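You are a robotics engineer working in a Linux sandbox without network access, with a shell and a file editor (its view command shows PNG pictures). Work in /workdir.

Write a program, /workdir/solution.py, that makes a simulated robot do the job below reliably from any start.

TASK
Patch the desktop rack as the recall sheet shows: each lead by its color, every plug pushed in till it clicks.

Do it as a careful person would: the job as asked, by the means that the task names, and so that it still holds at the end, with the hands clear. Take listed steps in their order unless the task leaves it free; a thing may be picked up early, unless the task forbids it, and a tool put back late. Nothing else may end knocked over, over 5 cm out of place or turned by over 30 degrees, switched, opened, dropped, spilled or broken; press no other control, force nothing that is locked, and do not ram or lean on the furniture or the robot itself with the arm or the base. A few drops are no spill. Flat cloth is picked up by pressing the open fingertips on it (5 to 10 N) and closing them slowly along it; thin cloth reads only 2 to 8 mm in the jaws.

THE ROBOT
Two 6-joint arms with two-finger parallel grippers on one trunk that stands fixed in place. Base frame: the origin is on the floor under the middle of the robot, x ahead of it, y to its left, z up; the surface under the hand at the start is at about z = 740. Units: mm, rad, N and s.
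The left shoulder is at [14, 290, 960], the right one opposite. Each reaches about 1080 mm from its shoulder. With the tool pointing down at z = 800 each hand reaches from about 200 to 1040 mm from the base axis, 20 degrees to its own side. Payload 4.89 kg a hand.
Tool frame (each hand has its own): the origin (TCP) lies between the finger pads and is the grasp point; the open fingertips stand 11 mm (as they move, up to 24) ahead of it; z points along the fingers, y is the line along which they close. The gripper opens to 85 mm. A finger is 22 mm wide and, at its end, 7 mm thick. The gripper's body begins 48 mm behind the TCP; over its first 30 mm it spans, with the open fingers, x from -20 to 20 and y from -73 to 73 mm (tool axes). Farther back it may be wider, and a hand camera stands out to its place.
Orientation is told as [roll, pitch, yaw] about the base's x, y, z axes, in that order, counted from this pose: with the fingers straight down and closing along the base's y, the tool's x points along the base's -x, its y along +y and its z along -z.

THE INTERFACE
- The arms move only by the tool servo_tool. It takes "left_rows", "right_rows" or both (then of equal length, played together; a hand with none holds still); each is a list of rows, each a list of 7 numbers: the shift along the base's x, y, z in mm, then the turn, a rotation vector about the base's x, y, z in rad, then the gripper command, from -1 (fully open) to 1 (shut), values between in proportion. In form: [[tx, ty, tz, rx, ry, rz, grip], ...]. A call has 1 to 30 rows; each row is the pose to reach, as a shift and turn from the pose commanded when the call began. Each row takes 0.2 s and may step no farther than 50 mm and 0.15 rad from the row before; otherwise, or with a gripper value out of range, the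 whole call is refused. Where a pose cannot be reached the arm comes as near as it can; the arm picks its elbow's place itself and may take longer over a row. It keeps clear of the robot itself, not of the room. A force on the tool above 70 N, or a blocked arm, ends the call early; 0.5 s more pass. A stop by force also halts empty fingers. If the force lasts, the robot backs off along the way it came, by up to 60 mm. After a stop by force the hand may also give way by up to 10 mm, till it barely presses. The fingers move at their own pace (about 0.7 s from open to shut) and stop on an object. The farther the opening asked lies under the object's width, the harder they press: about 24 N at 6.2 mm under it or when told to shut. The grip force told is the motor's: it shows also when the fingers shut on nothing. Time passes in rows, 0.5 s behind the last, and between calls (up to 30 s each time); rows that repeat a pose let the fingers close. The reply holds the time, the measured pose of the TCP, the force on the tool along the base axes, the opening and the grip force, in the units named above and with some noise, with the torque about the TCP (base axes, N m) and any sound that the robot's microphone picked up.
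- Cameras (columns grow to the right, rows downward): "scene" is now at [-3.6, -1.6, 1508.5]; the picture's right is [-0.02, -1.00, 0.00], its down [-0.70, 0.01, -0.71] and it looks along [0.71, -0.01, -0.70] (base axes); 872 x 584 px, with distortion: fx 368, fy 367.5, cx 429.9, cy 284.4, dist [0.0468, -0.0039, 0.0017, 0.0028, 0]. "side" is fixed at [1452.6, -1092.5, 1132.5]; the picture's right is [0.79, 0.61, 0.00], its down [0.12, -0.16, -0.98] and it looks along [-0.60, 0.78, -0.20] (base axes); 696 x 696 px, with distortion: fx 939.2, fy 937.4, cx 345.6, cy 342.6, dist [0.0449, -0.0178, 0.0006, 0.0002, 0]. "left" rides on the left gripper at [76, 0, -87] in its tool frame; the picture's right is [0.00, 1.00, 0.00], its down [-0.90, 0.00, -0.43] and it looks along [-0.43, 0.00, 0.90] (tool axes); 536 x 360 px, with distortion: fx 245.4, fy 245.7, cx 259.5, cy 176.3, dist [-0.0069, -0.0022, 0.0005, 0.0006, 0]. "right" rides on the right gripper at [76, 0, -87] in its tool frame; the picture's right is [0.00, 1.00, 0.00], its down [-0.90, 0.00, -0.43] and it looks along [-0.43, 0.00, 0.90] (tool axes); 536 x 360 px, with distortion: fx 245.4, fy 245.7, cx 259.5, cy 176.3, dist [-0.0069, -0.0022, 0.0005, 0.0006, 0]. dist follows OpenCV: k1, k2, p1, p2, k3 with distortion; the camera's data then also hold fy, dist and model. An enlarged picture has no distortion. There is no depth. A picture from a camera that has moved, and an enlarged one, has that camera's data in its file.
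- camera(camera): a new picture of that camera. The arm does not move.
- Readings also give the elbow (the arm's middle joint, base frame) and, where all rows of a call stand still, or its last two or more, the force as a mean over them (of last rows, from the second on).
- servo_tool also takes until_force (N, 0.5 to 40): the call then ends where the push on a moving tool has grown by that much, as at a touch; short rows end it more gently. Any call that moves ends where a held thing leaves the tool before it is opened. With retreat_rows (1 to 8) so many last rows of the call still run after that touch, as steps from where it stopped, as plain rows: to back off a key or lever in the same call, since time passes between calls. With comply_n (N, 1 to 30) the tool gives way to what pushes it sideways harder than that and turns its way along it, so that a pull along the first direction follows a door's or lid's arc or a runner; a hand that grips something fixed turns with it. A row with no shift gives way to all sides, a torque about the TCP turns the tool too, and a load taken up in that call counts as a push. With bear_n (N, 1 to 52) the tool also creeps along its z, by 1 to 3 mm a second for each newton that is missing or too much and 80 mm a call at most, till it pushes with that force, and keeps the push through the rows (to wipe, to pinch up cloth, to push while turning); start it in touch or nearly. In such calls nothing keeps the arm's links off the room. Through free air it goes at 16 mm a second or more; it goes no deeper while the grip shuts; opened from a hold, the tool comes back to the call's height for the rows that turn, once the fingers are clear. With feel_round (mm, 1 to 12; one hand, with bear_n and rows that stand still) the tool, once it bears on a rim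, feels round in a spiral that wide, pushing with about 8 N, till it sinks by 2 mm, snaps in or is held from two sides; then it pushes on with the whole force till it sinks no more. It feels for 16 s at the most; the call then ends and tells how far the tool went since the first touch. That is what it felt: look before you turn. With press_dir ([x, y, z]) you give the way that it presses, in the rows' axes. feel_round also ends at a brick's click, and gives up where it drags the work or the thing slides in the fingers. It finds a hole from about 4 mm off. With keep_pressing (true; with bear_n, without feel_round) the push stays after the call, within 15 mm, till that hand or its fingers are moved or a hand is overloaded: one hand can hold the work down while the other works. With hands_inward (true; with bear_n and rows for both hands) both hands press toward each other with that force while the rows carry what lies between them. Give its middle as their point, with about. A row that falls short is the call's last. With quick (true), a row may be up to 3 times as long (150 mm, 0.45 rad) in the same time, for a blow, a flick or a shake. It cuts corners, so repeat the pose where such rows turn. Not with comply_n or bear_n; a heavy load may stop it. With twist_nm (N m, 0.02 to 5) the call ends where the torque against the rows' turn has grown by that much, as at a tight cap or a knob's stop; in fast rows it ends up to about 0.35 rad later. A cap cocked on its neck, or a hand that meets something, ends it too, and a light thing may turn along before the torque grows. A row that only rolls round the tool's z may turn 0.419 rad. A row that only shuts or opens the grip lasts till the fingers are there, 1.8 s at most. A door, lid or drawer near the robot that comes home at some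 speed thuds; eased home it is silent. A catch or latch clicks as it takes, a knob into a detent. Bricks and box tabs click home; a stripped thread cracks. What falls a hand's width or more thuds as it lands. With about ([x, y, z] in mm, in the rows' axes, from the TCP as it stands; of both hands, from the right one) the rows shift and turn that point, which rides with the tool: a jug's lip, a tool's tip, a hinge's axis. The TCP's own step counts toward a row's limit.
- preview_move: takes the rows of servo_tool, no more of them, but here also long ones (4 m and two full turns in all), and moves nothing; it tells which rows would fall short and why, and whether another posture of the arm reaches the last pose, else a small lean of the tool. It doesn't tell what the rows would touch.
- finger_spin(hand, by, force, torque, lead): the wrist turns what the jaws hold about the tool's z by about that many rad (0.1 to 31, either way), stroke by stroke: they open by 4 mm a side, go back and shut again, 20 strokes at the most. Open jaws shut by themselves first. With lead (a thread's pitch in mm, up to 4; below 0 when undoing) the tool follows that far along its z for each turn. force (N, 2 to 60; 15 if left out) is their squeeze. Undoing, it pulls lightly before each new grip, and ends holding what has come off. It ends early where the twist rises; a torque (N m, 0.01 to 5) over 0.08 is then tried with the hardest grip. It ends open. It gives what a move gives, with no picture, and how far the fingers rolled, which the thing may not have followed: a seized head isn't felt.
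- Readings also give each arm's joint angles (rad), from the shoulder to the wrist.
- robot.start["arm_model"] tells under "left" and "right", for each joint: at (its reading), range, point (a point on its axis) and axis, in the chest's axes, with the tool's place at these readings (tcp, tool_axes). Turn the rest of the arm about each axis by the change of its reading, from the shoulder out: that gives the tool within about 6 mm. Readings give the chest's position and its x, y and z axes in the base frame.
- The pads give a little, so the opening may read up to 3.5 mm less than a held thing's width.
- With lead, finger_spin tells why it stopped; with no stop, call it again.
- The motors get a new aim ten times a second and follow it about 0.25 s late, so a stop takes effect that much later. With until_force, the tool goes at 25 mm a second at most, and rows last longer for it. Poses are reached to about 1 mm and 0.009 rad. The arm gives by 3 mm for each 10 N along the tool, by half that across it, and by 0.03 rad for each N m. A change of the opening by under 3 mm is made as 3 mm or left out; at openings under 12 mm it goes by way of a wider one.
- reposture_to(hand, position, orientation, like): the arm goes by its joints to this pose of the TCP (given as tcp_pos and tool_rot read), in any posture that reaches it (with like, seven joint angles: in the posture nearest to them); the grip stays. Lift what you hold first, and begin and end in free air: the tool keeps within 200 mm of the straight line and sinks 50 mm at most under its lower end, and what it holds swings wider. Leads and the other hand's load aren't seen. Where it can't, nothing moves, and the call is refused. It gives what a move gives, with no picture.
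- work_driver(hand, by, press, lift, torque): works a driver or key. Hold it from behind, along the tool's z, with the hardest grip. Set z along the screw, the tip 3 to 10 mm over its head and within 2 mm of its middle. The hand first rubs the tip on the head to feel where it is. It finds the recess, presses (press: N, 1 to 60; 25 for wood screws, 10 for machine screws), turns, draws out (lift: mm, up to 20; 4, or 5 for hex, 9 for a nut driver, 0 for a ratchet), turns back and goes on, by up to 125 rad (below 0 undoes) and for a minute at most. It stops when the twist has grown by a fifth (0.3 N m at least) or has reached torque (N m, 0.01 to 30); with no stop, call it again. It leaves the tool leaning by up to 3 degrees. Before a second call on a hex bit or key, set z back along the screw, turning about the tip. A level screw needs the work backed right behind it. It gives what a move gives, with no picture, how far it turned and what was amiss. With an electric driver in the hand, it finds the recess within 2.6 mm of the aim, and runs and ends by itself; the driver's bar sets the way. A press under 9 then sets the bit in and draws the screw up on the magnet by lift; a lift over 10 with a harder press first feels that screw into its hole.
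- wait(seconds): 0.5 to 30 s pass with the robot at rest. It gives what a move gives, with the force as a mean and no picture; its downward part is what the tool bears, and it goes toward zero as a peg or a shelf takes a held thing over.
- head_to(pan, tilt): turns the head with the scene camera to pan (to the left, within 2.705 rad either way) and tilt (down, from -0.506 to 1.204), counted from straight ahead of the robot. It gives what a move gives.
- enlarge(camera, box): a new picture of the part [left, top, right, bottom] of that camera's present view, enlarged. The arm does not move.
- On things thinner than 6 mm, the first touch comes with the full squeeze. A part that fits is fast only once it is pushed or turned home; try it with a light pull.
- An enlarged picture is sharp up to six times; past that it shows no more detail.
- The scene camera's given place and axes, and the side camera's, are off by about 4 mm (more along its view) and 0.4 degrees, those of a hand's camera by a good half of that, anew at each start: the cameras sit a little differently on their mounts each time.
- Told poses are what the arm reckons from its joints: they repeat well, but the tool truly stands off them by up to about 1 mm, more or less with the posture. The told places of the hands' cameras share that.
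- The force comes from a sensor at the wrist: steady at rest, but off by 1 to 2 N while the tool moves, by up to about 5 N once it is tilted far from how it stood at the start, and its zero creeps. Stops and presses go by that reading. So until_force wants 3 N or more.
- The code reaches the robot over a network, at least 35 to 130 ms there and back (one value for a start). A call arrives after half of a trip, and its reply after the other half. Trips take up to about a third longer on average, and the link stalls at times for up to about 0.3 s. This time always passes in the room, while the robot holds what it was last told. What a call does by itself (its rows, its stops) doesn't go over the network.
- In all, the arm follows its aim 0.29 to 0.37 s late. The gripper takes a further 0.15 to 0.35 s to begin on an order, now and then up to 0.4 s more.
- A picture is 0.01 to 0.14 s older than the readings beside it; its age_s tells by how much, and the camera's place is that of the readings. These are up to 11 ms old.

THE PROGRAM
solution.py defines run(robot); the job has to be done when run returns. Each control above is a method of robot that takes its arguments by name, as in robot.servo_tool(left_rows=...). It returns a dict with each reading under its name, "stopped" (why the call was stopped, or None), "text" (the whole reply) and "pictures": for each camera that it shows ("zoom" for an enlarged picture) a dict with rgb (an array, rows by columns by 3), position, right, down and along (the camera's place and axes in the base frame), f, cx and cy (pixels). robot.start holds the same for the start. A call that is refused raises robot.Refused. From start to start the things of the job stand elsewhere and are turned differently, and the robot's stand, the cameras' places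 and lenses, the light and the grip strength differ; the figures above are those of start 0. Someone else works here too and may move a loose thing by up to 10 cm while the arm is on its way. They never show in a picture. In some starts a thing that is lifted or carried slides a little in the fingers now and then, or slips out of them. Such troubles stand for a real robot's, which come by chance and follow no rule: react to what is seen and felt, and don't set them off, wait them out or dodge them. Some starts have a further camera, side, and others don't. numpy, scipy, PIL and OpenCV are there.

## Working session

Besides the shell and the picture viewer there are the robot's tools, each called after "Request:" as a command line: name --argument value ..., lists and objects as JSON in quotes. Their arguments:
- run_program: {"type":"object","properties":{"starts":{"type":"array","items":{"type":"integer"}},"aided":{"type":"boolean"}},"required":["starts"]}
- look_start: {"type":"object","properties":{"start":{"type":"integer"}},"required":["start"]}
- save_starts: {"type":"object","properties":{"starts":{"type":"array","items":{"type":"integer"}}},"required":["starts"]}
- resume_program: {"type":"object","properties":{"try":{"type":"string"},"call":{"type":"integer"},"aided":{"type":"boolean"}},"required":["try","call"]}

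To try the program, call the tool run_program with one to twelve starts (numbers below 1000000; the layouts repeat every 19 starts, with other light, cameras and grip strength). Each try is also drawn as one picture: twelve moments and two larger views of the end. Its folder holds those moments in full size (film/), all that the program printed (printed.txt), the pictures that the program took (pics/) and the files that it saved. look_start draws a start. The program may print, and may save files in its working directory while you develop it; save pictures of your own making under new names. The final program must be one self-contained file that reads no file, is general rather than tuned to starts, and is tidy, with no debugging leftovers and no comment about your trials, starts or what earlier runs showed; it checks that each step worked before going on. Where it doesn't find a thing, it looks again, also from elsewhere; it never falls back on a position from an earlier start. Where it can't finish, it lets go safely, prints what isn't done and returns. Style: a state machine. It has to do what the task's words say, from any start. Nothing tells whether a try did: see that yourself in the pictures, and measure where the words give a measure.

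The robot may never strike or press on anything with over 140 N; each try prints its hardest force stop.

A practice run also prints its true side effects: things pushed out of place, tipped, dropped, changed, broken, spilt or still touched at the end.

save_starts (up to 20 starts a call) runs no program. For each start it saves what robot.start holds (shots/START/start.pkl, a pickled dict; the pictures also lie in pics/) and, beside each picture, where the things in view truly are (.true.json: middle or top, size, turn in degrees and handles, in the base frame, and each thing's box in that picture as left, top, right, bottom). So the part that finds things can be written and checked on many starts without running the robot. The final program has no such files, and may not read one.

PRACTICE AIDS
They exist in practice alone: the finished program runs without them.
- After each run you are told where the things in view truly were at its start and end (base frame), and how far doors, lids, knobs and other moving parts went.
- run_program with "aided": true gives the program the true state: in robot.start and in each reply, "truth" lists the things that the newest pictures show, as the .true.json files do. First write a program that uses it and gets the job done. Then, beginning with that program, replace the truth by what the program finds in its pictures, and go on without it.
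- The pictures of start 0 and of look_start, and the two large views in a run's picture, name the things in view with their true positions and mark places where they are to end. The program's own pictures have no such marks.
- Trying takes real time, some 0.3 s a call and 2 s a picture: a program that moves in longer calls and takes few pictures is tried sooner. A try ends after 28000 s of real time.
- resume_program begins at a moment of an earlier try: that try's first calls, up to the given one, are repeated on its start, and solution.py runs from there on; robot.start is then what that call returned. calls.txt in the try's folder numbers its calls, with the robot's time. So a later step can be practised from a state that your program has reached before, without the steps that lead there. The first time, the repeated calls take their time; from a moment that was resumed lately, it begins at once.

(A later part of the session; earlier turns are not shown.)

```bash
cd /workdir && cat src/c_fit.py src/e_sight.py; cat debug.py dbg.sh stats.py common.py
```

```text
# ---------------------------------------------------------------- fitting a shape to the edges in a picture

ANY_CHANGE = np.zeros(3)
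BRIGHTER = np.ones(3)


@dataclass
class Outline:
    """Points on a shape's edges. Seen from the camera, the colour changes by `changes` from the
    left of each tangent to its right."""
    points: np.ndarray
    tangents: np.ndarray
    changes: np.ndarray

    @staticmethod
    def line(a, b, count, change):
        a, b = np.asarray(a, float), np.asarray(b, float)
        return Outline(np.linspace(a, b, count), np.tile(unit(b - a), (count, 1)), np.tile(change, (count, 1)))

    @staticmethod
    def joined(parts):
        return Outline(*(np.vstack([getattr(part, name) for part in parts])
                         for name in ("points", "tangents", "changes")))

    def out_of(self, frame):
        return Outline(frame.to_world(self.points), self.tangents @ frame.R.T, self.changes)


def find_edges(picture, outline, reach):
    """For each point: where the edge lies (within `reach` pixels), its normal, whether it is in view, and found."""
    pixels = picture.project(outline.points)
    along = unit(picture.project(outline.points + 0.2 * outline.tangents) - pixels + 1e-9)
    across = along[:, ::-1] * [-1, 1]
    steps = np.arange(-reach - 2, reach + 2.01, 0.5)
    grid = pixels[:, None] + steps[:, None] * across[:, None]
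    profile = np.mean([picture.colours(grid + k * along[:, None]) for k in (-1.5, -0.5, 0.5, 1.5)], axis=0)
    blur = max(0.8, reach / 10)
    slope = ndimage.gaussian_filter1d(np.sqrt(np.maximum(profile, 0)), 2 * blur, axis=1, order=1) * blur
    size = np.linalg.norm(outline.changes, axis=1, keepdims=True)
    strength = np.where(size > 0, np.einsum("nkc,nc->nk", slope, outline.changes) / np.maximum(size, 1e-9),
                        np.linalg.norm(slope, axis=2))
    peaks = (strength == ndimage.maximum_filter1d(strength, 3, axis=1)) & picture.shows(grid)
    score = np.where(peaks & (np.abs(steps) <= reach), strength * np.exp(-(steps / reach) ** 2), 0)
    best, rows = np.clip(score.argmax(axis=1), 1, len(steps) - 2), np.arange(len(pixels))
    before, peak, after = (strength[rows, best + k] for k in (-1, 0, 1))
    offset = steps[best] + 0.25 * (before - after) / np.minimum(before - 2 * peak + after, -1e-9)
    seen = picture.shows(pixels)
    return pixels + offset[:, None] * across, across, seen, seen & (score[rows, best] > 0.04)


def fit_outline(pictures, outline_at, spread, reaches, start=None):
    """Fit the numbers of `outline_at(numbers, eye)`, each expected within its `spread` round 0.

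    The edges are sought within each of `reaches` (mm) in turn. Returns the numbers and the share
    of the outline in view that lies on an edge."""
    spread, share = np.asarray(spread, float), 0.0
    values = np.zeros(len(spread)) if start is None else start
    for reach in reaches:
        views = []
        for picture in pictures:
            outline = outline_at(values, picture.camera.p)
            pixels = max(2.0, reach * picture.scale_at(outline.points))
            views.append((picture, max(0.6, 0.2 * pixels), *find_edges(picture, outline, pixels)))
        if sum(found.sum() for *_, found in views) < 3 * len(spread):
            return values, 0.0

        def misses(trial):
            parts = []
            for picture, tolerance, places, across, _, found in views:
                offsets = picture.project(outline_at(trial, picture.camera.p).points) - places
                parts.append((offsets * across).sum(axis=1)[found] / tolerance)
            return np.concatenate(parts)

        def costs(trial):
            miss = misses(trial)
            return np.concatenate([np.sign(miss) * np.sqrt(np.log1p(miss ** 2)), trial / spread])

        values = least_squares(costs, values, x_scale=spread, ftol=1e-3, max_nfev=20).x
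        share = (np.abs(misses(values)) < 2).sum() / sum(seen.sum() for *_, seen, _ in views)
    return values, share
# ---------------------------------------------------------------- seeing the rack, the sheet and the trays

PANEL_COLOURS = np.array([[150, 45, 45], [45, 80, 150], [50, 115, 75], [55, 55, 62], [120, 100, 50]], float)
LEAD_COLOURS = {"red": (170, 45, 45), "yellow": (190, 160, 45), "green": (45, 135, 70),
                "blue": (45, 85, 175), "white": (200, 200, 200)}


def tint(rgb):
    """A colour without its grey part."""
    root = np.sqrt(np.maximum(rgb, 0))
    return root - root.mean(axis=-1, keepdims=True)


def shade_free(rgb):
    """The tint as it would be in any brightness."""
    return tint(rgb) / (np.sqrt(np.maximum(rgb, 0)).mean(axis=-1, keepdims=True) + 0.5)


def hue(rgb):
    """The tint at a length of nearly 1, fading to 0 for grey."""
    colour = tint(rgb)
    return colour / (np.linalg.norm(colour, axis=-1, keepdims=True) + 0.7)


class Band:
    """The row of coloured panels that the rack's top and the sheet both bear.

    It lies in the x-y plane of `plane`, from `low` to `high` in x. `rim` is an edge beside it."""

    def __init__(self, plane, pitch, end, low, high, rim):
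        self.plane = plane
        bounds = np.array([-end, -4 * pitch, -2 * pitch, 0, 2 * pitch, end])
        edges, points, weights = [rim], [], []
        for colour, a, b in zip(PANEL_COLOURS, bounds, bounds[1:]):
            inside = list(itertools.product(np.linspace(low + 5, high - 5, 4), (a + 6, b - 6)))
            around = (list(itertools.product((low - 9, high + 9), (a + 8, b - 8)))
                      + list(itertools.product((low + 30, high - 30), (a - 7, b + 7))))
            points += [(x, y, 0) for x, y in inside + around]
            weights += [hue(colour)] * len(inside) + [-hue(colour)] * len(around)
            if np.ptp(colour) > 20:
                edges += [Outline.line([high, a + 4, 0], [high, b - 4, 0], 8, -tint(colour)),
                          Outline.line([low, b - 4, 0], [low, a + 4, 0], 8, -tint(colour))]
        tints = np.vstack([np.zeros(3), tint(PANEL_COLOURS), np.zeros(3)])
        edges += [Outline.line([low + 4, y, 0], [high - 2, y, 0], 30, a - b)
                  for a, b, y in zip(tints, tints[1:], bounds)]
        self.outline = Outline.joined(edges).out_of(plane)
        self.samples = plane.to_world(points)
        self.weights = 2 * np.array(weights) / np.sum(np.square(weights))

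    def find(self, picture, xs, ys):
        """The frame on the desk that suits the picture's colours best, and how well (up to 1)."""
        hues = hue(cv2.GaussianBlur(picture.rgb, (0, 0), 1.0))
        best = (None, -1.0)
        for yaw, x in itertools.product(np.radians([-18, -12, -6, 0, 6, 12, 18]), xs):
            pixels = picture.project(upright(x, 0, DESK_Z, yaw).to_world(self.samples) + ys[:, None, None] * Y)
            index = np.rint(np.clip(pixels, 0, picture.size - 1)).astype(int)
            scores = np.einsum("nkc,kc,nk->n", hues[index[..., 1], index[..., 0]], self.weights, picture.shows(pixels))
            if scores.max() > best[1]:
                best = (upright(x, ys[scores.argmax()], DESK_Z, yaw), scores.max())
        return best

    def fit(self, picture, frame, reaches):
        """The frame moved onto the picture's edges, and the share of them that fits."""
        frame = Pose(np.array([*frame.p[:2], DESK_Z]), frame.R)

        def moved(values):
            return Pose(frame.p + values[:3], turn(values[3] * Z) @ frame.R)

        values, share = fit_outline([picture], lambda values, eye: self.outline.out_of(moved(values)),
                                    [reaches[0], reaches[0], 0.4, reaches[0] / 150], reaches)
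        return moved(values), share


RACK_BAND = Band(Pose(RACK_TOP * Z, np.eye(3)), 35.0, 174.5, -53.6, 51.6,
                 Outline.line([53.7, -176, 0], [53.7, 176, 0], 80, BRIGHTER))
SHEET_BAND = Band(Pose(np.zeros(3), turn(SHEET_SLOPE * Y)), 41.1, 202.7, -263.5, -174.0,
                  Outline.line([-SHEET_LENGTH, 200, 0], [-SHEET_LENGTH, -200, 0], 20, -BRIGHTER))
SHEET_DOTS = SHEET_BAND.plane.to_world([(-193.5, 41.1 * (k - 4.5), 0) for k in range(10)])


def read_wiring(picture, sheet):
    """The two jacks of each colour, from the dots in which the drawn leads end; None if unclear."""
    face = sheet.carrying(SHEET_BAND.plane)
    spot = np.array([(x, y, 0) for x in (-2.5, 0, 2.5) for y in (-2.5, 0, 2.5)]) @ face.R.T
    pixels = picture.project(sheet.to_world(SHEET_DOTS)[:, None] + spot)
    if not picture.shows(pixels).all():
        return None
    blank, _ = picture.flatten(face, np.arange(-170.0, -70.0, 4), np.arange(-200.0, 200.0, 4))
    paper = np.median(blank, axis=(0, 1))
    dots = shade_free(200 * np.median(picture.colours(pixels), axis=1) / paper)
    paints = shade_free(np.array(list(LEAD_COLOURS.values()), float))
    names = np.linalg.norm(dots[:, None] - 0.8 * paints, axis=2).argmin(axis=1)
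    wiring = {colour: np.flatnonzero(names == k).tolist() for k, colour in enumerate(LEAD_COLOURS)}
    return wiring if all(len(jacks) == 2 for jacks in wiring.values()) else None


def find_tray(picture, rack, side):
    """The tray beside that end of the rack, as the frame of its front corner next to the rack; None if unclear."""
    xs, ys = np.arange(0.0, 270.0), side * np.arange(130.0, 400.0)

    def edge(wood):
        """Across the rows: how clearly, and at which, a strip of wood is followed by a broad stretch of grey."""
        level = np.ma.filled(wood.mean(axis=1), 0.5)
        steps = [level[k - 8:k].mean() - (level[k:k + 5].mean() + level[k:k + 40].mean()) / 2 for k in range(8, 140)]
        return max(steps), 8 + int(np.argmax(steps))

    best = (0.0, None)
    for yaw in np.radians(np.arange(-14.0, 14.1, 0.5)):
        frame = Pose(rack.to_world((RIM_TOP - DESK_Z) * Z), turn(yaw * Z) @ rack.R)
        rgb, seen = picture.flatten(frame, xs, ys)
        warmth = (rgb[..., 0] - rgb[..., 2]) / (rgb[..., 0] + rgb[..., 2] + 10)
        wood = np.ma.array(np.clip((warmth - np.median(warmth[40:140, 130:230]) - 0.03) / 0.1, 0, 1), mask=~seen)
        (inner, column), (front, row) = edge(wood[:160].T), edge(wood[::-1, 120:])
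        if min(inner, front) > 0.4 and inner + front > best[0]:
            best = (inner + front, Pose(frame.to_world([xs[-1 - row], ys[column], 0]), frame.R * [1, side, 1]))
            best[1].score = inner, front  #D
    return best[1]


def fit_tray(picture, tray):
    """The tray moved onto those of its edges that the picture shows."""
    wood = np.array([1.0, 0.2, -1.2]) * np.linalg.det(tray.R)
    rims = Outline.joined([Outline.line([-RIM_LENGTH, 0, 0], [-10, 0, 0], 80, wood),
                           Outline.line([0, 10, 0], [0, RIM_LENGTH, 0], 80, wood)])

    def moved(values):
        return Pose(tray.to_world([*values[:2], 0]), turn(values[2] * Z) @ tray.R)

    values, share = fit_outline([picture], lambda values, eye: rims.out_of(moved(values)), [3, 3, 0.008], (6, 3, 1.5))
    D('tray', values, share)  #D
    return moved(values) if share > 0.5 else tray


# ---------------------------------------------------------------- seeing the plugs

LYING_Z = DESK_Z + 11.3


def paint_map(rgb, colour):
    """A map that stands about 1 higher on that lead's paint than round it."""
    seen = shade_free(rgb)
    if colour == "white":
        return 3.0 * np.log(rgb.min(axis=-1) + 10) - 2.0 * np.linalg.norm(seen, axis=-1)
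    paint = shade_free(np.array(LEAD_COLOURS[colour], float))
    along = seen @ unit(paint)
    aside = np.linalg.norm(seen - along[..., None] * unit(paint), axis=-1)
    return np.maximum(along - aside, 0) / np.linalg.norm(paint) / 0.7


def spot_plugs(picture, colour, centre, span):
    """Likely plugs of that colour within `span` of a place, the likeliest first."""
    steps = np.arange(-span - 40.0, span + 40.0)
    rgb, seen = picture.flatten(Pose(np.array([*centre[:2], LYING_Z + 1]), np.eye(3)), steps, steps)
    rgb = cv2.GaussianBlur(rgb, (0, 0), 0.8)
    paint, light = paint_map(rgb, colour).astype(np.float32), rgb.max(axis=-1)
    thick, wide = (cv2.morphologyEx(paint, cv2.MORPH_OPEN, cv2.getStructuringElement(cv2.MORPH_ELLIPSE, (k, k)))
                   for k in (7, 21))
    blobs = cv2.erode(((thick - wide > 0.2) & seen).astype(np.uint8), np.ones((3, 3), np.uint8))
    middles = 2 * np.argwhere(blobs[40:-40:2, 40:-40:2]) + 40
    barrel = list(itertools.product((-12, -6, 0, 6, 12), (-3.5, 0, 3.5)))
    left, right = (list(itertools.product((-14, -7, 0, 7, 14), (side * 10, side * 17))) for side in (-1, 1))
    relief, neck = [(19.5, 0), (21.5, 0), (23.5, 0)], [(22, -7), (22, 7), (31, 0)]
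    found = []
    for yaw in np.radians(np.arange(0, 360, 6)):
        def ranked(image, spots):
            index = np.rint(middles[:, None] + spots @ turn(yaw * Z)[:2, :2].T).astype(int)
            return np.sort(image[index[..., 0], index[..., 1]], axis=1)

        beside = [ranked(paint, left)[:, 3], ranked(paint, right)[:, 3], ranked(paint, left + right)[:, 13]]
        contrast = ranked(paint, barrel)[:, 2] - np.max(beside, axis=0)
        bright = np.minimum(ranked(light, barrel)[:, 7], 1.5 * ranked(light, neck)[:, 0])
        dark = 1 - ranked(light, relief)[:, :2].mean(axis=1) / (bright + 1)
        scores = np.tanh(1.5 * np.maximum(contrast, 0)) * dark * ranked(seen, barrel + relief)[:, 0]
        found += [(scores[k], yaw, *middles[k]) for k in np.flatnonzero(scores > 0.12)]
    plugs = []
    for score, yaw, row, column in sorted(found, reverse=True):
        axis = turn(yaw * Z) @ X
        middle = np.array([centre[0] + steps[row], centre[1] + steps[column], LYING_Z])
        if all(np.linalg.norm(plug.at(16.0) - middle) > 14 for plug in plugs):
            plugs.append(Plug(middle - 16 * axis, axis))
            plugs[-1].score = score  #D
    return plugs


def plug_outline(plug, eye, colour, with_pin):
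    """The plug's edges as seen from the eye."""
    paint = np.array(LEAD_COLOURS[colour], float)
    up = -plug.frame(eye - plug.p).R[:, 2]
    side = np.cross(plug.axis, up)
    height, ahead = (eye - plug.p) @ up, (eye - plug.p) @ plug.axis

    def flanks(a, b, radii, count, change):
        lift = (radii[0] + (radii[1] - radii[0]) * (ahead - a) / (b - a)) / height
        rims = [np.outer(radii, lift * up + k * np.sqrt(max(1 - lift ** 2, 0)) * side) for k in (1, -1)]
        ends = plug.at(np.array([a, b]))
        return [Outline.line(*(ends + rims[0]), count, change), Outline.line(*(ends + rims[1])[::-1], count, change)]

    def arc(along, radius, degrees, change):
        cos, sin = np.cos(np.radians(degrees))[:, None], np.sin(np.radians(degrees))[:, None]
        return [Outline(plug.at(along) + radius * (cos * up + sin * side), np.sign(cos) * (sin * up - cos * side),
                        np.tile(change, (len(degrees), 1)))]

    fan = np.linspace(-45, 45, 6)
    parts = (flanks(2, 27, (BARREL_R, BARREL_R), 16, -tint(paint)) + flanks(37, 41, (3.35, 2.9), 4, BRIGHTER)
             + arc(BARREL, 4.5, fan, -np.sqrt(paint)) + arc(PLUG_REAR, 2.9, fan, np.sqrt(paint))
             + arc(-PIN, 1.6, fan + 180 * (ahead < -PIN), ANY_CHANGE)
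             + arc(0, PIN_R if ahead < 0 else 5.6, fan, tint(paint))
             + arc(0, 5.6, np.array([-135, -122, -110, 110, 122, 135]), tint(paint)))
    return Outline.joined(parts + (flanks(-26, -5, (PIN_R, PIN_R), 12, ANY_CHANGE) if with_pin else []))


def fit_plug(pictures, colour, guess, up, spread, reaches):
    """The plug that suits the pictures' edges, and the share of them that fits.

    `spread` tells how far off the guess may be: along, sideways, in height, in yaw and in pitch."""
    frame = guess.frame(up)

    def moved(values):
        return Plug(frame.to_world(values[:3]), unit(guess.axis + frame.R[:, 1:] @ values[3:]))

    values = None
    for with_pin, stage in ((False, reaches), (True, (0.6, 0.4))):
        values, share = fit_outline(pictures, lambda v, eye: plug_outline(moved(v), eye, colour, with_pin),
                                    spread, stage, values)
    return moved(values), share


def gap_at(picture, desk, jack, colour):
    """How far a plug of that colour stands out of the jack; None if none is made out there."""
    home, gaps = desk.jack(jack), np.arange(-3.0, 26.0, 0.5)

    def sampled(spots):
        points = [home.at(gaps + along) + up * Z + across * desk.rack.R[:, 1] for along, up, across in spots]
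        pixels = picture.project(np.array(points))
        return picture.colours(pixels), picture.shows(pixels).all(axis=0)

    barrel, barrel_seen = sampled([(along, 5, across) for along in (25, 28, 31) for across in (-2, 2)])
    relief, relief_seen = sampled([(along, 3, 0) for along in (36, 38, 40)])
    cable, _ = sampled([(43.5, 2, 0)])
    bright = np.minimum(np.sort(barrel.max(axis=2), axis=0)[0], cable[0].max(axis=1))
    dark = (1 - relief.max(axis=(0, 2)) / (bright + 1)) * barrel_seen * relief_seen
    best = dark > max(0.3, 0.85 * dark.max())
    if not best.any():
        return None
    paints = shade_free(np.array(list(LEAD_COLOURS.values()), float))
    seen = shade_free(np.median(barrel[:, dark.argmax()], axis=0))
    if list(LEAD_COLOURS)[np.linalg.norm(paints - seen, axis=1).argmin()] != colour:
        return None
    return float(np.median(gaps[best]))


def finger_outline(width):
    """The edges of the two fingers' faces toward the camera, in the tool frame."""
    tip, parts = fingertip_z(width) - 1.5, []
    for side in (-1, 1):
        def line(y0, z0, y1, z1, count, sign):
            ends = [(FINGER_HALF, side * (width / 2 + y), tip - z) for y, z in ((y0, z0), (y1, z1))]
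            return Outline.line(*ends, count, sign * side * BRIGHTER)

        parts += [line(7, 2, 7, 10, 8, -1), line(7, 17, 7, 32, 8, 1), line(1.9, 4, 1.9, 32, 14, -1),
                  line(2.5, 0, 6.4, 0, 8, -1), line(2.5, 34.3, 6.4, 34.3, 8, -1)]
    return Outline.joined(parts)
import pickle, sys, traceback, io, copy, time as _time
np.set_printoptions(suppress=True, precision=1, linewidth=200)
LOG=[]; CALLS=[]; SNAPS={}; CUR={'calls':0,'pics':0,'time':0,'t0':_time.time()}; OUT=[]
def D(*a):
    OUT.append(' '.join([f"[{CUR['calls']} t{CUR['time']:.0f} p{len(LOG)-1}]"]+[str(round(float(x),2) if isinstance(x,(float,np.floating)) else x) for x in a]))
_print=print
def print(*a): D('!!',*a); _print(OUT[-1])
def PL(p): return f"<{p.p} yaw {np.degrees(np.arctan2(p.axis[1],p.axis[0])):.1f} pitch {np.degrees(np.arcsin(p.axis[2])):.1f}>"
def HL(h): return f"<d {-h.p@h.axis+ (h.axis[2]*fingertip_z(12)):.1f} y {h.p[1]:.2f} depth {fingertip_z(12)-(h.p[2]-h.p[0]/h.axis[0]*h.axis[2]):.1f} tilt {np.degrees(np.arcsin(h.axis[2])):.1f} yaw {np.degrees(h.axis[1]):.1f}>"
def RK(r): return f"<{r.p} {np.degrees(np.arctan2(r.R[1,0],r.R[0,0])):.2f}>"
def TEST_OFFSET(job): return np.zeros(3)
def STATUS(job):
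    h,Rk=job.grip.hand,job.desk.rack.R; tip=h.held.at(-PIN)
    return 'depth',job.depth(),'F',h.force-job.free,'at',(Rk.T@(h.pose.to_world(tip)-job.desk.jack(job.jack).p))[1:]
class _P(pickle.Pickler):
    def persistent_id(self,o):
        if o is CUR.get('robot'): return 'robot'
        if isinstance(o,np.ndarray) and o.size>20000: return 'big'
        if isinstance(o,type) and globals().get(o.__name__) is o and o.__module__==Job.__module__: return 'class:'+o.__name__
        if isinstance(o,State): return 'state:'+o.name
def SNAP(job,state):
    D('==',state.name,job.colour,job.jack)
    f=io.BytesIO()
    try: _P(f).dump((job,state)); SNAPS[CUR['calls'],state.name]=f.getvalue()
    except Exception as e: D('snap failed',e)
def UNSNAP(blob,robot):
    class U(pickle.Unpickler):
        def persistent_load(self,k): return robot if k=='robot' else None if k=='big' else State[k[6:]] if k.startswith('state:') else globals()[k[6:]]
    return U(io.BytesIO(blob)).load()
_call=Link.call
def call(self,control,**a):
    r=_call(self,control,**a); CUR['calls']+=1; CUR['time']=r.get('time',CUR['time'])
    if control in('camera','enlarge'):
        n=a['camera']; d=dict(r['pictures']['zoom' if control=='enlarge' else n]); rgb=d.pop('rgb')
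        d['jpg']=cv2.imencode('.jpg',np.ascontiguousarray(rgb[...,2::-1]),[1,95])[1]
        f=sys._getframe(2)
        e=dict(tag=f.f_code.co_name,data=d,hand=n,call=CUR['calls'],truth=r.get('truth'))
        if n in HANDS: e.update(p=np.array(r.get(n+'_tcp_pos',self.readings[n+'_tcp_pos'])),R=Rotation.from_euler('xyz',self.readings[n+'_tool_rot']).as_matrix()@DOWN,width=self.readings[n+'_width'])
        LOG.append(e)
    else:
        CALLS.append((CUR['calls'],control,a,r['text']))
        extra=[l for l in r['text'].split('\n') if not l.startswith(('left_','right_','time','chest','head')) and 'joints allow' not in l and 'as much as was asked' not in l]
        if extra: D('  reply:',' '.join(extra)[:300])
    return r
Link.call=call
_run=run
def run(robot):
    CUR['robot']=robot
    try: _run(robot)
    except Exception: traceback.print_exc(file=sys.stdout); OUT.append(traceback.format_exc())
    finally:
        _print('calls',CUR['calls'],'pics',len(LOG),'real s',round(_time.time()-CUR['t0']))
        pickle.dump(dict(log=LOG,calls=CALLS,snaps=SNAPS),open('log.pkl','wb')); open('debug.txt','w').write('\n'.join(OUT)+'\n')
#!/bin/bash
# usage: dbg.sh run [grep -E pattern] [from call] [to call]
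f=$(ls -d /workdir/runs/$1* | head -1)/debug.txt
grep -E "${2:-.}" $f | awk -F'[][ ]' -v a=${3:-0} -v b=${4:-99999} '$2>=a && $2<=b' | cut -c1-${W:-190}
import re,glob,sys,numpy as np
np.set_printoptions(suppress=True,precision=2,linewidth=200)
for f in sorted(g for a in sys.argv[1:] for g in glob.glob(f'/workdir/runs/{a}*/debug.txt')):
    t=open(f).read(); n=lambda p: len(re.findall(p,t))
    fl=lambda p: np.array(re.findall(p,t),float)
    held=fl(r' held <d (\S+) y (\S+) depth (\S+) tilt (\S+) yaw \S+> was <d (\S+) y \S+ depth (\S+) tilt (\S+) yaw \S+> (\S+)')
    tr=fl(r'track <\[ *(\S+) +(\S+) +\S+ *\] (\S+)> shown \S+ share (\S+)')
    print(f.split('/')[-2],'grip',np.median(fl(r'closed \S+ (\S+)')),'HO',n('== HAND_OVER'),'LD',n('== LAY_DOWN'),'RG',n('== REGRIP'),'felt',n(' felt '),'adv',n(' advance '),'push',n(' push '),'!!',n('!!')-1,
      '| dd',np.round(np.abs(held[:,0]-held[:,4]).max(),1),'dt',np.round(np.abs(held[:,3]-held[:,6]).max(),1),'mindepth',held[:,2].min(),'hs',held[:,7].min(),'| rack',np.ptp(tr[:,:3],axis=0),tr[:,3].min(),'| gaps',fl(r'gap \d (-?[\d.]+)').max(),n(r'gap \d None'),'cal',fl(r'calibrate \w+ \[.*\] (\S+)'),'Fmax',fl(r'push depth \S+ F \[ *(\S+)').max())
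import pickle, sys, glob, time
src='\n\n'.join(open(f).read() for f in sorted(glob.glob('/workdir/src/[a-y]_*.py')))
exec(compile(src,'src','exec'),globals())
from mont import mont
LAY={0:(525,-50),1:(625,-105),2:(525,50),3:(575,-50),4:(675,100),5:(525,50),6:(625,-50),7:(575,-50),8:(675,0),9:(575,-50),10:(675,50),11:(625,50),12:(675,-50),13:(575,100),14:(525,-50),15:(625,0),16:(575,50),17:(675,50),18:(675,100)}
def loadlog(run): return pickle.load(open(f'/workdir/runs/{run}/log.pkl','rb'))
def pic_of(e,corr=np.zeros(3)):
    if 'p' in e:
        p=Picture(e['data'],e['R']@corr); T=Pose(e['p'],e['R'])
        if e['tag'] not in ('held','grasp','finger'):
            for part in gripper_parts(round(e['width']))[:-1]: p.cover(T.to_world(part))
        return p
    return Picture(e['data'])
def bgr(rgb): return np.ascontiguousarray(np.clip(rgb,0,255).astype(np.uint8)[...,::-1])
def draw(picture,outline,scale=2,reach=None,gamma=0.7):
    im=cv2.resize(bgr(255*(np.clip(picture.rgb,0,255)/255)**gamma),None,fx=scale,fy=scale,interpolation=cv2.INTER_CUBIC)
    px=picture.project(outline.points)
    for u,s in zip(px,picture.shows(px)):
        if np.all(np.abs(u)<3000): cv2.circle(im,tuple(int(round(v*16)) for v in (u+0.5)*scale-0.5),16,(255,0,255) if s else (255,128,0),-1,cv2.LINE_AA,4)
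    return im
RUNS=['008_start0','009_start1','009_start5','009_start7','009_start22']
_loadlog=loadlog
def loadlog(run):
    L=_loadlog(run)
    if isinstance(L,dict): L=L['log']
    for e in L:
        if 'data' in e and 'jpg' in e['data']: e['data']['rgb']=cv2.imdecode(e['data'].pop('jpg'),1)[...,::-1]
    return L
np.set_printoptions(suppress=True,precision=1,linewidth=200)
VERBOSE=[True]
def D(*a):
    if VERBOSE[0]: print('   ',*[round(float(x),2) if isinstance(x,(float,np.floating)) else x for x in a])
for _l in open('/workdir/debug.py').read().split('\n'):
    if _l.startswith(('def PL','def HL','def RK')): exec(_l)
import io
class FakeRobot:
    def __init__(self,s): self.start=pickle.load(open(f'/workdir/shots/{s%19}/start.pkl','rb'))
def unsnap(run,key):
    S=pickle.load(open(glob.glob(f'/workdir/runs/{run}*')[0]+'/log.pkl','rb'))['snaps']
    if isinstance(key,int): key=[k for k in S if k[0]==key][-1]
    robot=FakeRobot(int(run.split('start')[1]))
    class U(pickle.Unpickler):
        def persistent_load(self,k): return robot if k=='robot' else None if k=='big' else State[k[6:]] if k.startswith('state:') else globals()[k[6:]]
    return U(io.BytesIO(S[key])).load()
def jobfor(s):
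    job=Job(FakeRobot(s)); x,y=LAY[s%19]
    job.desk.sheet=upright(x,y,DESK_Z,0); job.desk.rack=upright(min(x+195,840),y,DESK_Z,0)
    return job
```

```bash
cd /workdir && ls runs | tail -30; for s in 61 65 67 72 73; do echo "=== $s"; ./dbg.sh 020_start$s '!!' | head -40; done
```

```text
018_start27
018_start28
018_start29
018_start30
018_start32
018_start33
018_start37
018_start41
019_start38
019_start42
019_start43
019_start44
019_start45
019_start46
019_start47
019_start48
019_start49
019_start50
019_start55
019_start56
020_start61
020_start62
020_start64
020_start65
020_start67
020_start69
020_start72
020_start73
020_start74
020_start75
=== 61
[66 t153 p13] !! INJECT hand-over
[66 t153 p13] !! HAND_OVER: injected in the hand-over
[121 t269 p21] !! AIM: the plug in the hand is not made out
[124 t273 p23] !! AIM: the plug in the hand is not made out
[164 t359 p28] !! INJECT carry 3
[169 t369 p28] !! AIM: the plug has slipped out of the jaws
[217 t481 p37] !! AIM: the plug in the hand is not made out
[220 t485 p39] !! AIM: the plug in the hand is not made out
[223 t489 p41] !! AIM: the plug in the hand is not made out
[252 t571 p47] !! AIM: the plug in the hand is not made out
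[255 t576 p49] !! AIM: the plug in the hand is not made out
[258 t580 p51] !! AIM: the plug in the hand is not made out
[289 t662 p57] !! AIM: the plug in the hand is not made out
[292 t667 p59] !! AIM: the plug in the hand is not made out
[295 t671 p61] !! AIM: the plug in the hand is not made out
[323 t753 p67] !! AIM: the plug in the hand is not made out
[326 t758 p69] !! AIM: the plug in the hand is not made out
[329 t764 p71] !! AIM: the plug in the hand is not made out
[358 t847 p77] !! AIM: the plug in the hand is not made out
[361 t852 p79] !! AIM: the plug in the hand is not made out
[364 t857 p81] !! AIM: the plug in the hand is not made out
[438 t1039 p91] !! INJECT lay 4
[447 t1065 p93] !! PICK: there is no clear way for the left arm
[455 t1090 p96] !! PICK: there is no clear way for the left arm
[463 t1113 p99] !! PICK: there is no clear way for the left arm
[463 t1113 p99] !! Not done: white in jack 6, yellow in jack 5, blue in jack 10, blue in jack 7, green in jack 3, green in jack 8
=== 65
[67 t136 p12] !! INJECT lift 1
[72 t144 p12] !! PICK: the plug has slipped out of the jaws
[126 t266 p21] !! INJECT lay 2
[147 t311 p23] !! PICK: the jaws did not close on the plug
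[167 t354 p26] !! PICK: the jaws did not close on the plug
[255 t571 p37] !! INSERT: the pin has not found jack 6
[301 t684 p43] !! INJECT once 4
[301 t684 p43] !! ADVANCE: injected in the mouth
[381 t862 p53] !! STEADY: injected
[388 t877 p55] !! STEADY: injected
[395 t893 p57] !! INJECT misses 6
[395 t893 p57] !! STEADY: injected
[527 t1191 p72] !! INJECT carry 9
[532 t1206 p72] !! HAND_OVER: the plug has slipped out of the jaws
[556 t1250 p76] !! PICK: the jaws did not close on the plug
[578 t1296 p79] !! PICK: the jaws did not close on the plug
[605 t1345 p90] !! FIND_PLUG: no loose green plug is to be seen where a hand can take it
[617 t1370 p95] !! PICK: the green plug is not where it was seen
[643 t1422 p106] !! FIND_PLUG: no loose green plug is to be seen where a hand can take it
[673 t1484 p118] !! PICK: the green plug is not where it was seen
[694 t1510 p132] !! Not done: green in jack 8
=== 67
[105 t220 p16] !! INJECT carry 2
[110 t231 p16] !! AIM: the plug has slipped out of the jaws
[173 t376 p26] !! INJECT once 3
[173 t376 p26] !! ADVANCE: injected in the mouth
[249 t554 p35] !! INJECT hand-over
[249 t554 p35] !! HAND_OVER: injected in the hand-over
[262 t581 p38] !! INJECT lay 5
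[305 t712 p46] !! PICK: the yellow plug is not where it was seen
[352 t835 p58] !! PICK: the jaws did not close on the plug
[364 t880 p62] !! PICK: the yellow plug is not where it was seen
[393 t967 p73] !! PICK: there is no clear way for the left arm
[434 t1072 p85] !! PICK: the jaws did not close on the plug
[484 t1189 p92] !! INJECT lift 6
[489 t1197 p92] !! PICK: the plug has slipped out of the jaws
[627 t1500 p118] !! Not done: yellow in jack 5
=== 72
[66 t135 p12] !! INJECT lift 1
[71 t143 p12] !! PICK: the plug has slipped out of the jaws
[132 t278 p22] !! STEADY: injected
[139 t292 p24] !! STEADY: injected
[146 t307 p26] !! INJECT misses 2
[146 t307 p26] !! STEADY: injected
[174 t372 p29] !! PICK: the jaws did not close on the plug
[206 t457 p34] !! INSERT: the plug has slipped out of the jaws
[335 t749 p51] !! INJECT once 5
[335 t749 p51] !! ADVANCE: injected in the mouth
[376 t841 p57] !! INJECT lay 6
[465 t1044 p67] !! INJECT carry 8
[470 t1053 p67] !! AIM: the plug has slipped out of the jaws
[576 t1270 p91] !! All plugs have clicked in as the sheet shows.
=== 73
[131 t310 p22] !! INJECT once 3
[131 t310 p22] !! ADVANCE: injected in the mouth
[166 t384 p26] !! INJECT carry 4
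[171 t392 p26] !! AIM: the plug has slipped out of the jaws
[260 t586 p37] !! INJECT lift 6
[265 t594 p37] !! PICK: the plug has slipped out of the jaws
[319 t720 p46] !! INJECT lay 7
[378 t882 p54] !! STEADY: injected
[385 t895 p56] !! STEADY: injected
[392 t908 p58] !! INJECT misses 8
[392 t908 p58] !! STEADY: injected
[619 t1576 p104] !! Not done: green in jack 8
```

```bash
cd /workdir && ./dbg.sh 020_start73 '==|plan|held|closed|put down|insertion' | awk '/green/{f=1} f' | head -70
```

```text
[358 t820 p50] == FIND_PLUG green 2
[361 t829 p51] plan <[ 730.4 -339.1  751.5] yaw -2.0 pitch -0.0> ('right', '<d 22.0 y 0.00 depth 5.7 tilt 0.0 yaw 0.0>', 0, 0.0) 0.0
[361 t829 p51] == PICK green 2
[364 t839 p52] plan <[ 730.8 -339.   751.6] yaw -1.0 pitch -0.0> ('right', '<d 22.0 y 0.00 depth 5.7 tilt 0.0 yaw 0.0>', 0, 0.0) 0.0
[369 t851 p52] closed 12.7 44.6
[370 t853 p52] == AIM green 2
[375 t872 p54] held <d 21.7 y 0.90 depth 6.9 tilt -0.5 yaw -0.1> was <d 22.0 y -0.00 depth 6.9 tilt -0.0 yaw 0.0> 0.83
[375 t872 p54] insertion roll 0.0 0.15
[375 t872 p54] == STEADY green 2
[378 t882 p54] == RECOVER green 2
[380 t887 p54] == AIM green 2
[383 t888 p56] held <d 22.2 y 0.62 depth 6.7 tilt -0.6 yaw -0.1> was <d 21.7 y 0.90 depth 6.9 tilt -0.5 yaw -0.1> 0.76
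[383 t888 p56] insertion roll 0.0 0.08
[383 t888 p56] == STEADY green 2
[385 t895 p56] == RECOVER green 2
[387 t900 p56] == AIM green 2
[390 t901 p58] held <d 22.1 y 0.77 depth 7.3 tilt -0.4 yaw -0.1> was <d 22.2 y 0.62 depth 6.7 tilt -0.6 yaw -0.1> 0.78
[390 t901 p58] insertion roll 0.0 0.11
[390 t901 p58] == STEADY green 2
[392 t908 p58] == RECOVER green 2
[394 t913 p58] == LAY_DOWN green 2
[394 t913 p58] put down <[ 770.2 -209.8  751.9] yaw 23.2 pitch 0.0>
[399 t934 p58] == FIND_RACK green 2
[402 t941 p59] == CHOOSE green 2
[402 t941 p59] == FIND_PLUG green 2
[404 t946 p60] plan <[ 771.  -210.3  750.7] yaw 23.3 pitch 0.0> ('right', '<d 22.0 y 0.00 depth 5.7 tilt 0.0 yaw 0.0>', 0, 0.0) 0.0
[404 t946 p60] == PICK green 2
[407 t953 p61] plan <[ 770.4 -210.4  753.2] yaw 24.3 pitch 0.0> ('right', '<d 22.0 y 0.00 depth 5.7 tilt 0.0 yaw 0.0>', 0, 0.0) 0.0
[413 t967 p61] closed 12.5 43.5
[414 t969 p61] == AIM green 2
[418 t982 p63] held <d 21.5 y 0.71 depth 8.2 tilt -3.7 yaw 0.1> was <d 21.8 y -0.00 depth 8.1 tilt -0.2 yaw 0.0> 0.73
[418 t982 p63] insertion roll 0.0 0.21
[418 t982 p63] == STEADY green 2
[420 t989 p63] == INSERT green 2
[423 t996 p63] == ADVANCE green 2
[425 t1000 p63] == PUSH green 2
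[432 t1012 p63] == CHOOSE green 2
[432 t1012 p63] == FIND_PLUG green 7
[435 t1016 p64] plan <[ 836.4 -234.7  750.6] yaw 43.0 pitch 0.0> ('right', '<d 25.4 y 0.00 depth 4.9 tilt 5.0 yaw 0.0>', 0, 2.4) 2.43
[435 t1016 p64] == PICK green 7
[438 t1025 p65] plan <[ 835.8 -234.3  752.1] yaw 44.1 pitch 0.0> ('right', '<d 25.4 y 0.00 depth 4.9 tilt 5.0 yaw 0.0>', 0, 2.4) 2.43
[443 t1037 p65] closed 12.5 43.4
[444 t1039 p65] == AIM green 7
[448 t1057 p67] held <d 24.5 y 0.69 depth 6.2 tilt -0.0 yaw -0.1> was <d 25.7 y -0.00 depth 6.4 tilt 5.0 yaw -0.0> 0.85
[448 t1057 p67] == LAY_DOWN green 7
[448 t1057 p67] put down <[ 769.8 -228.8  751.3] yaw 25.6 pitch 0.0>
[454 t1088 p67] == CHOOSE green 7
[454 t1088 p67] == FIND_PLUG green 7
[457 t1092 p68] plan <[ 780.4 -217.9  750.5] yaw 37.0 pitch -0.0> ('right', '<d 25.4 y 0.00 depth 4.9 tilt 5.0 yaw 0.0>', 0, 2.4) 2.4
[457 t1092 p68] == PICK green 7
[460 t1100 p69] plan <[ 780.4 -217.5  753.4] yaw 40.1 pitch 0.0> ('right', '<d 25.4 y 0.00 depth 4.9 tilt 5.0 yaw 0.0>', 0, 2.4) 2.4
[466 t1114 p69] closed 12.7 43.6
[467 t1116 p69] == AIM green 7
[472 t1136 p71] held <d 25.2 y 0.74 depth 7.9 tilt 0.5 yaw 0.0> was <d 25.9 y 0.00 depth 7.6 tilt 5.3 yaw -0.0> 0.83
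[472 t1136 p71] == LAY_DOWN green 7
[472 t1136 p71] put down <[ 769.8 -228.1  751.2] yaw 25.5 pitch 0.0>
[478 t1166 p71] == CHOOSE green 7
[478 t1166 p71] == FIND_PLUG green 7
[481 t1170 p72] plan <[ 781.4 -218.   751. ] yaw 40.8 pitch 0.0> ('right', '<d 25.4 y 0.00 depth 4.9 tilt 5.0 yaw 0.0>', 0, 2.4) 2.39
[481 t1170 p72] == PICK green 7
[484 t1178 p73] plan <[ 780.7 -217.9  753.6] yaw 41.5 pitch 0.0> ('right', '<d 25.4 y 0.00 depth 4.9 tilt 5.0 yaw 0.0>', 0, 2.4) 2.39
[489 t1190 p73] closed 12.5 44.0
[490 t1192 p73] == AIM green 7
[495 t1212 p75] held <d 23.7 y 1.00 depth 6.0 tilt -0.6 yaw -0.0> was <d 25.6 y -0.00 depth 7.3 tilt 5.0 yaw 0.0> 0.82
[495 t1212 p75] == LAY_DOWN green 7
[495 t1212 p75] put down <[ 769.7 -228.2  751.1] yaw 25.6 pitch 0.0>
[501 t1242 p75] == CHOOSE green 7
[501 t1242 p75] == FIND_PLUG green 7
[504 t1246 p76] plan <[ 781.7 -216.5  750.7] yaw 40.7 pitch 0.0> ('right', '<d 25.4 y 0.00 depth 4.9 tilt 5.0 yaw 0.0>', 0, 2.4) 2.39
[504 t1246 p76] == PICK green 7
```

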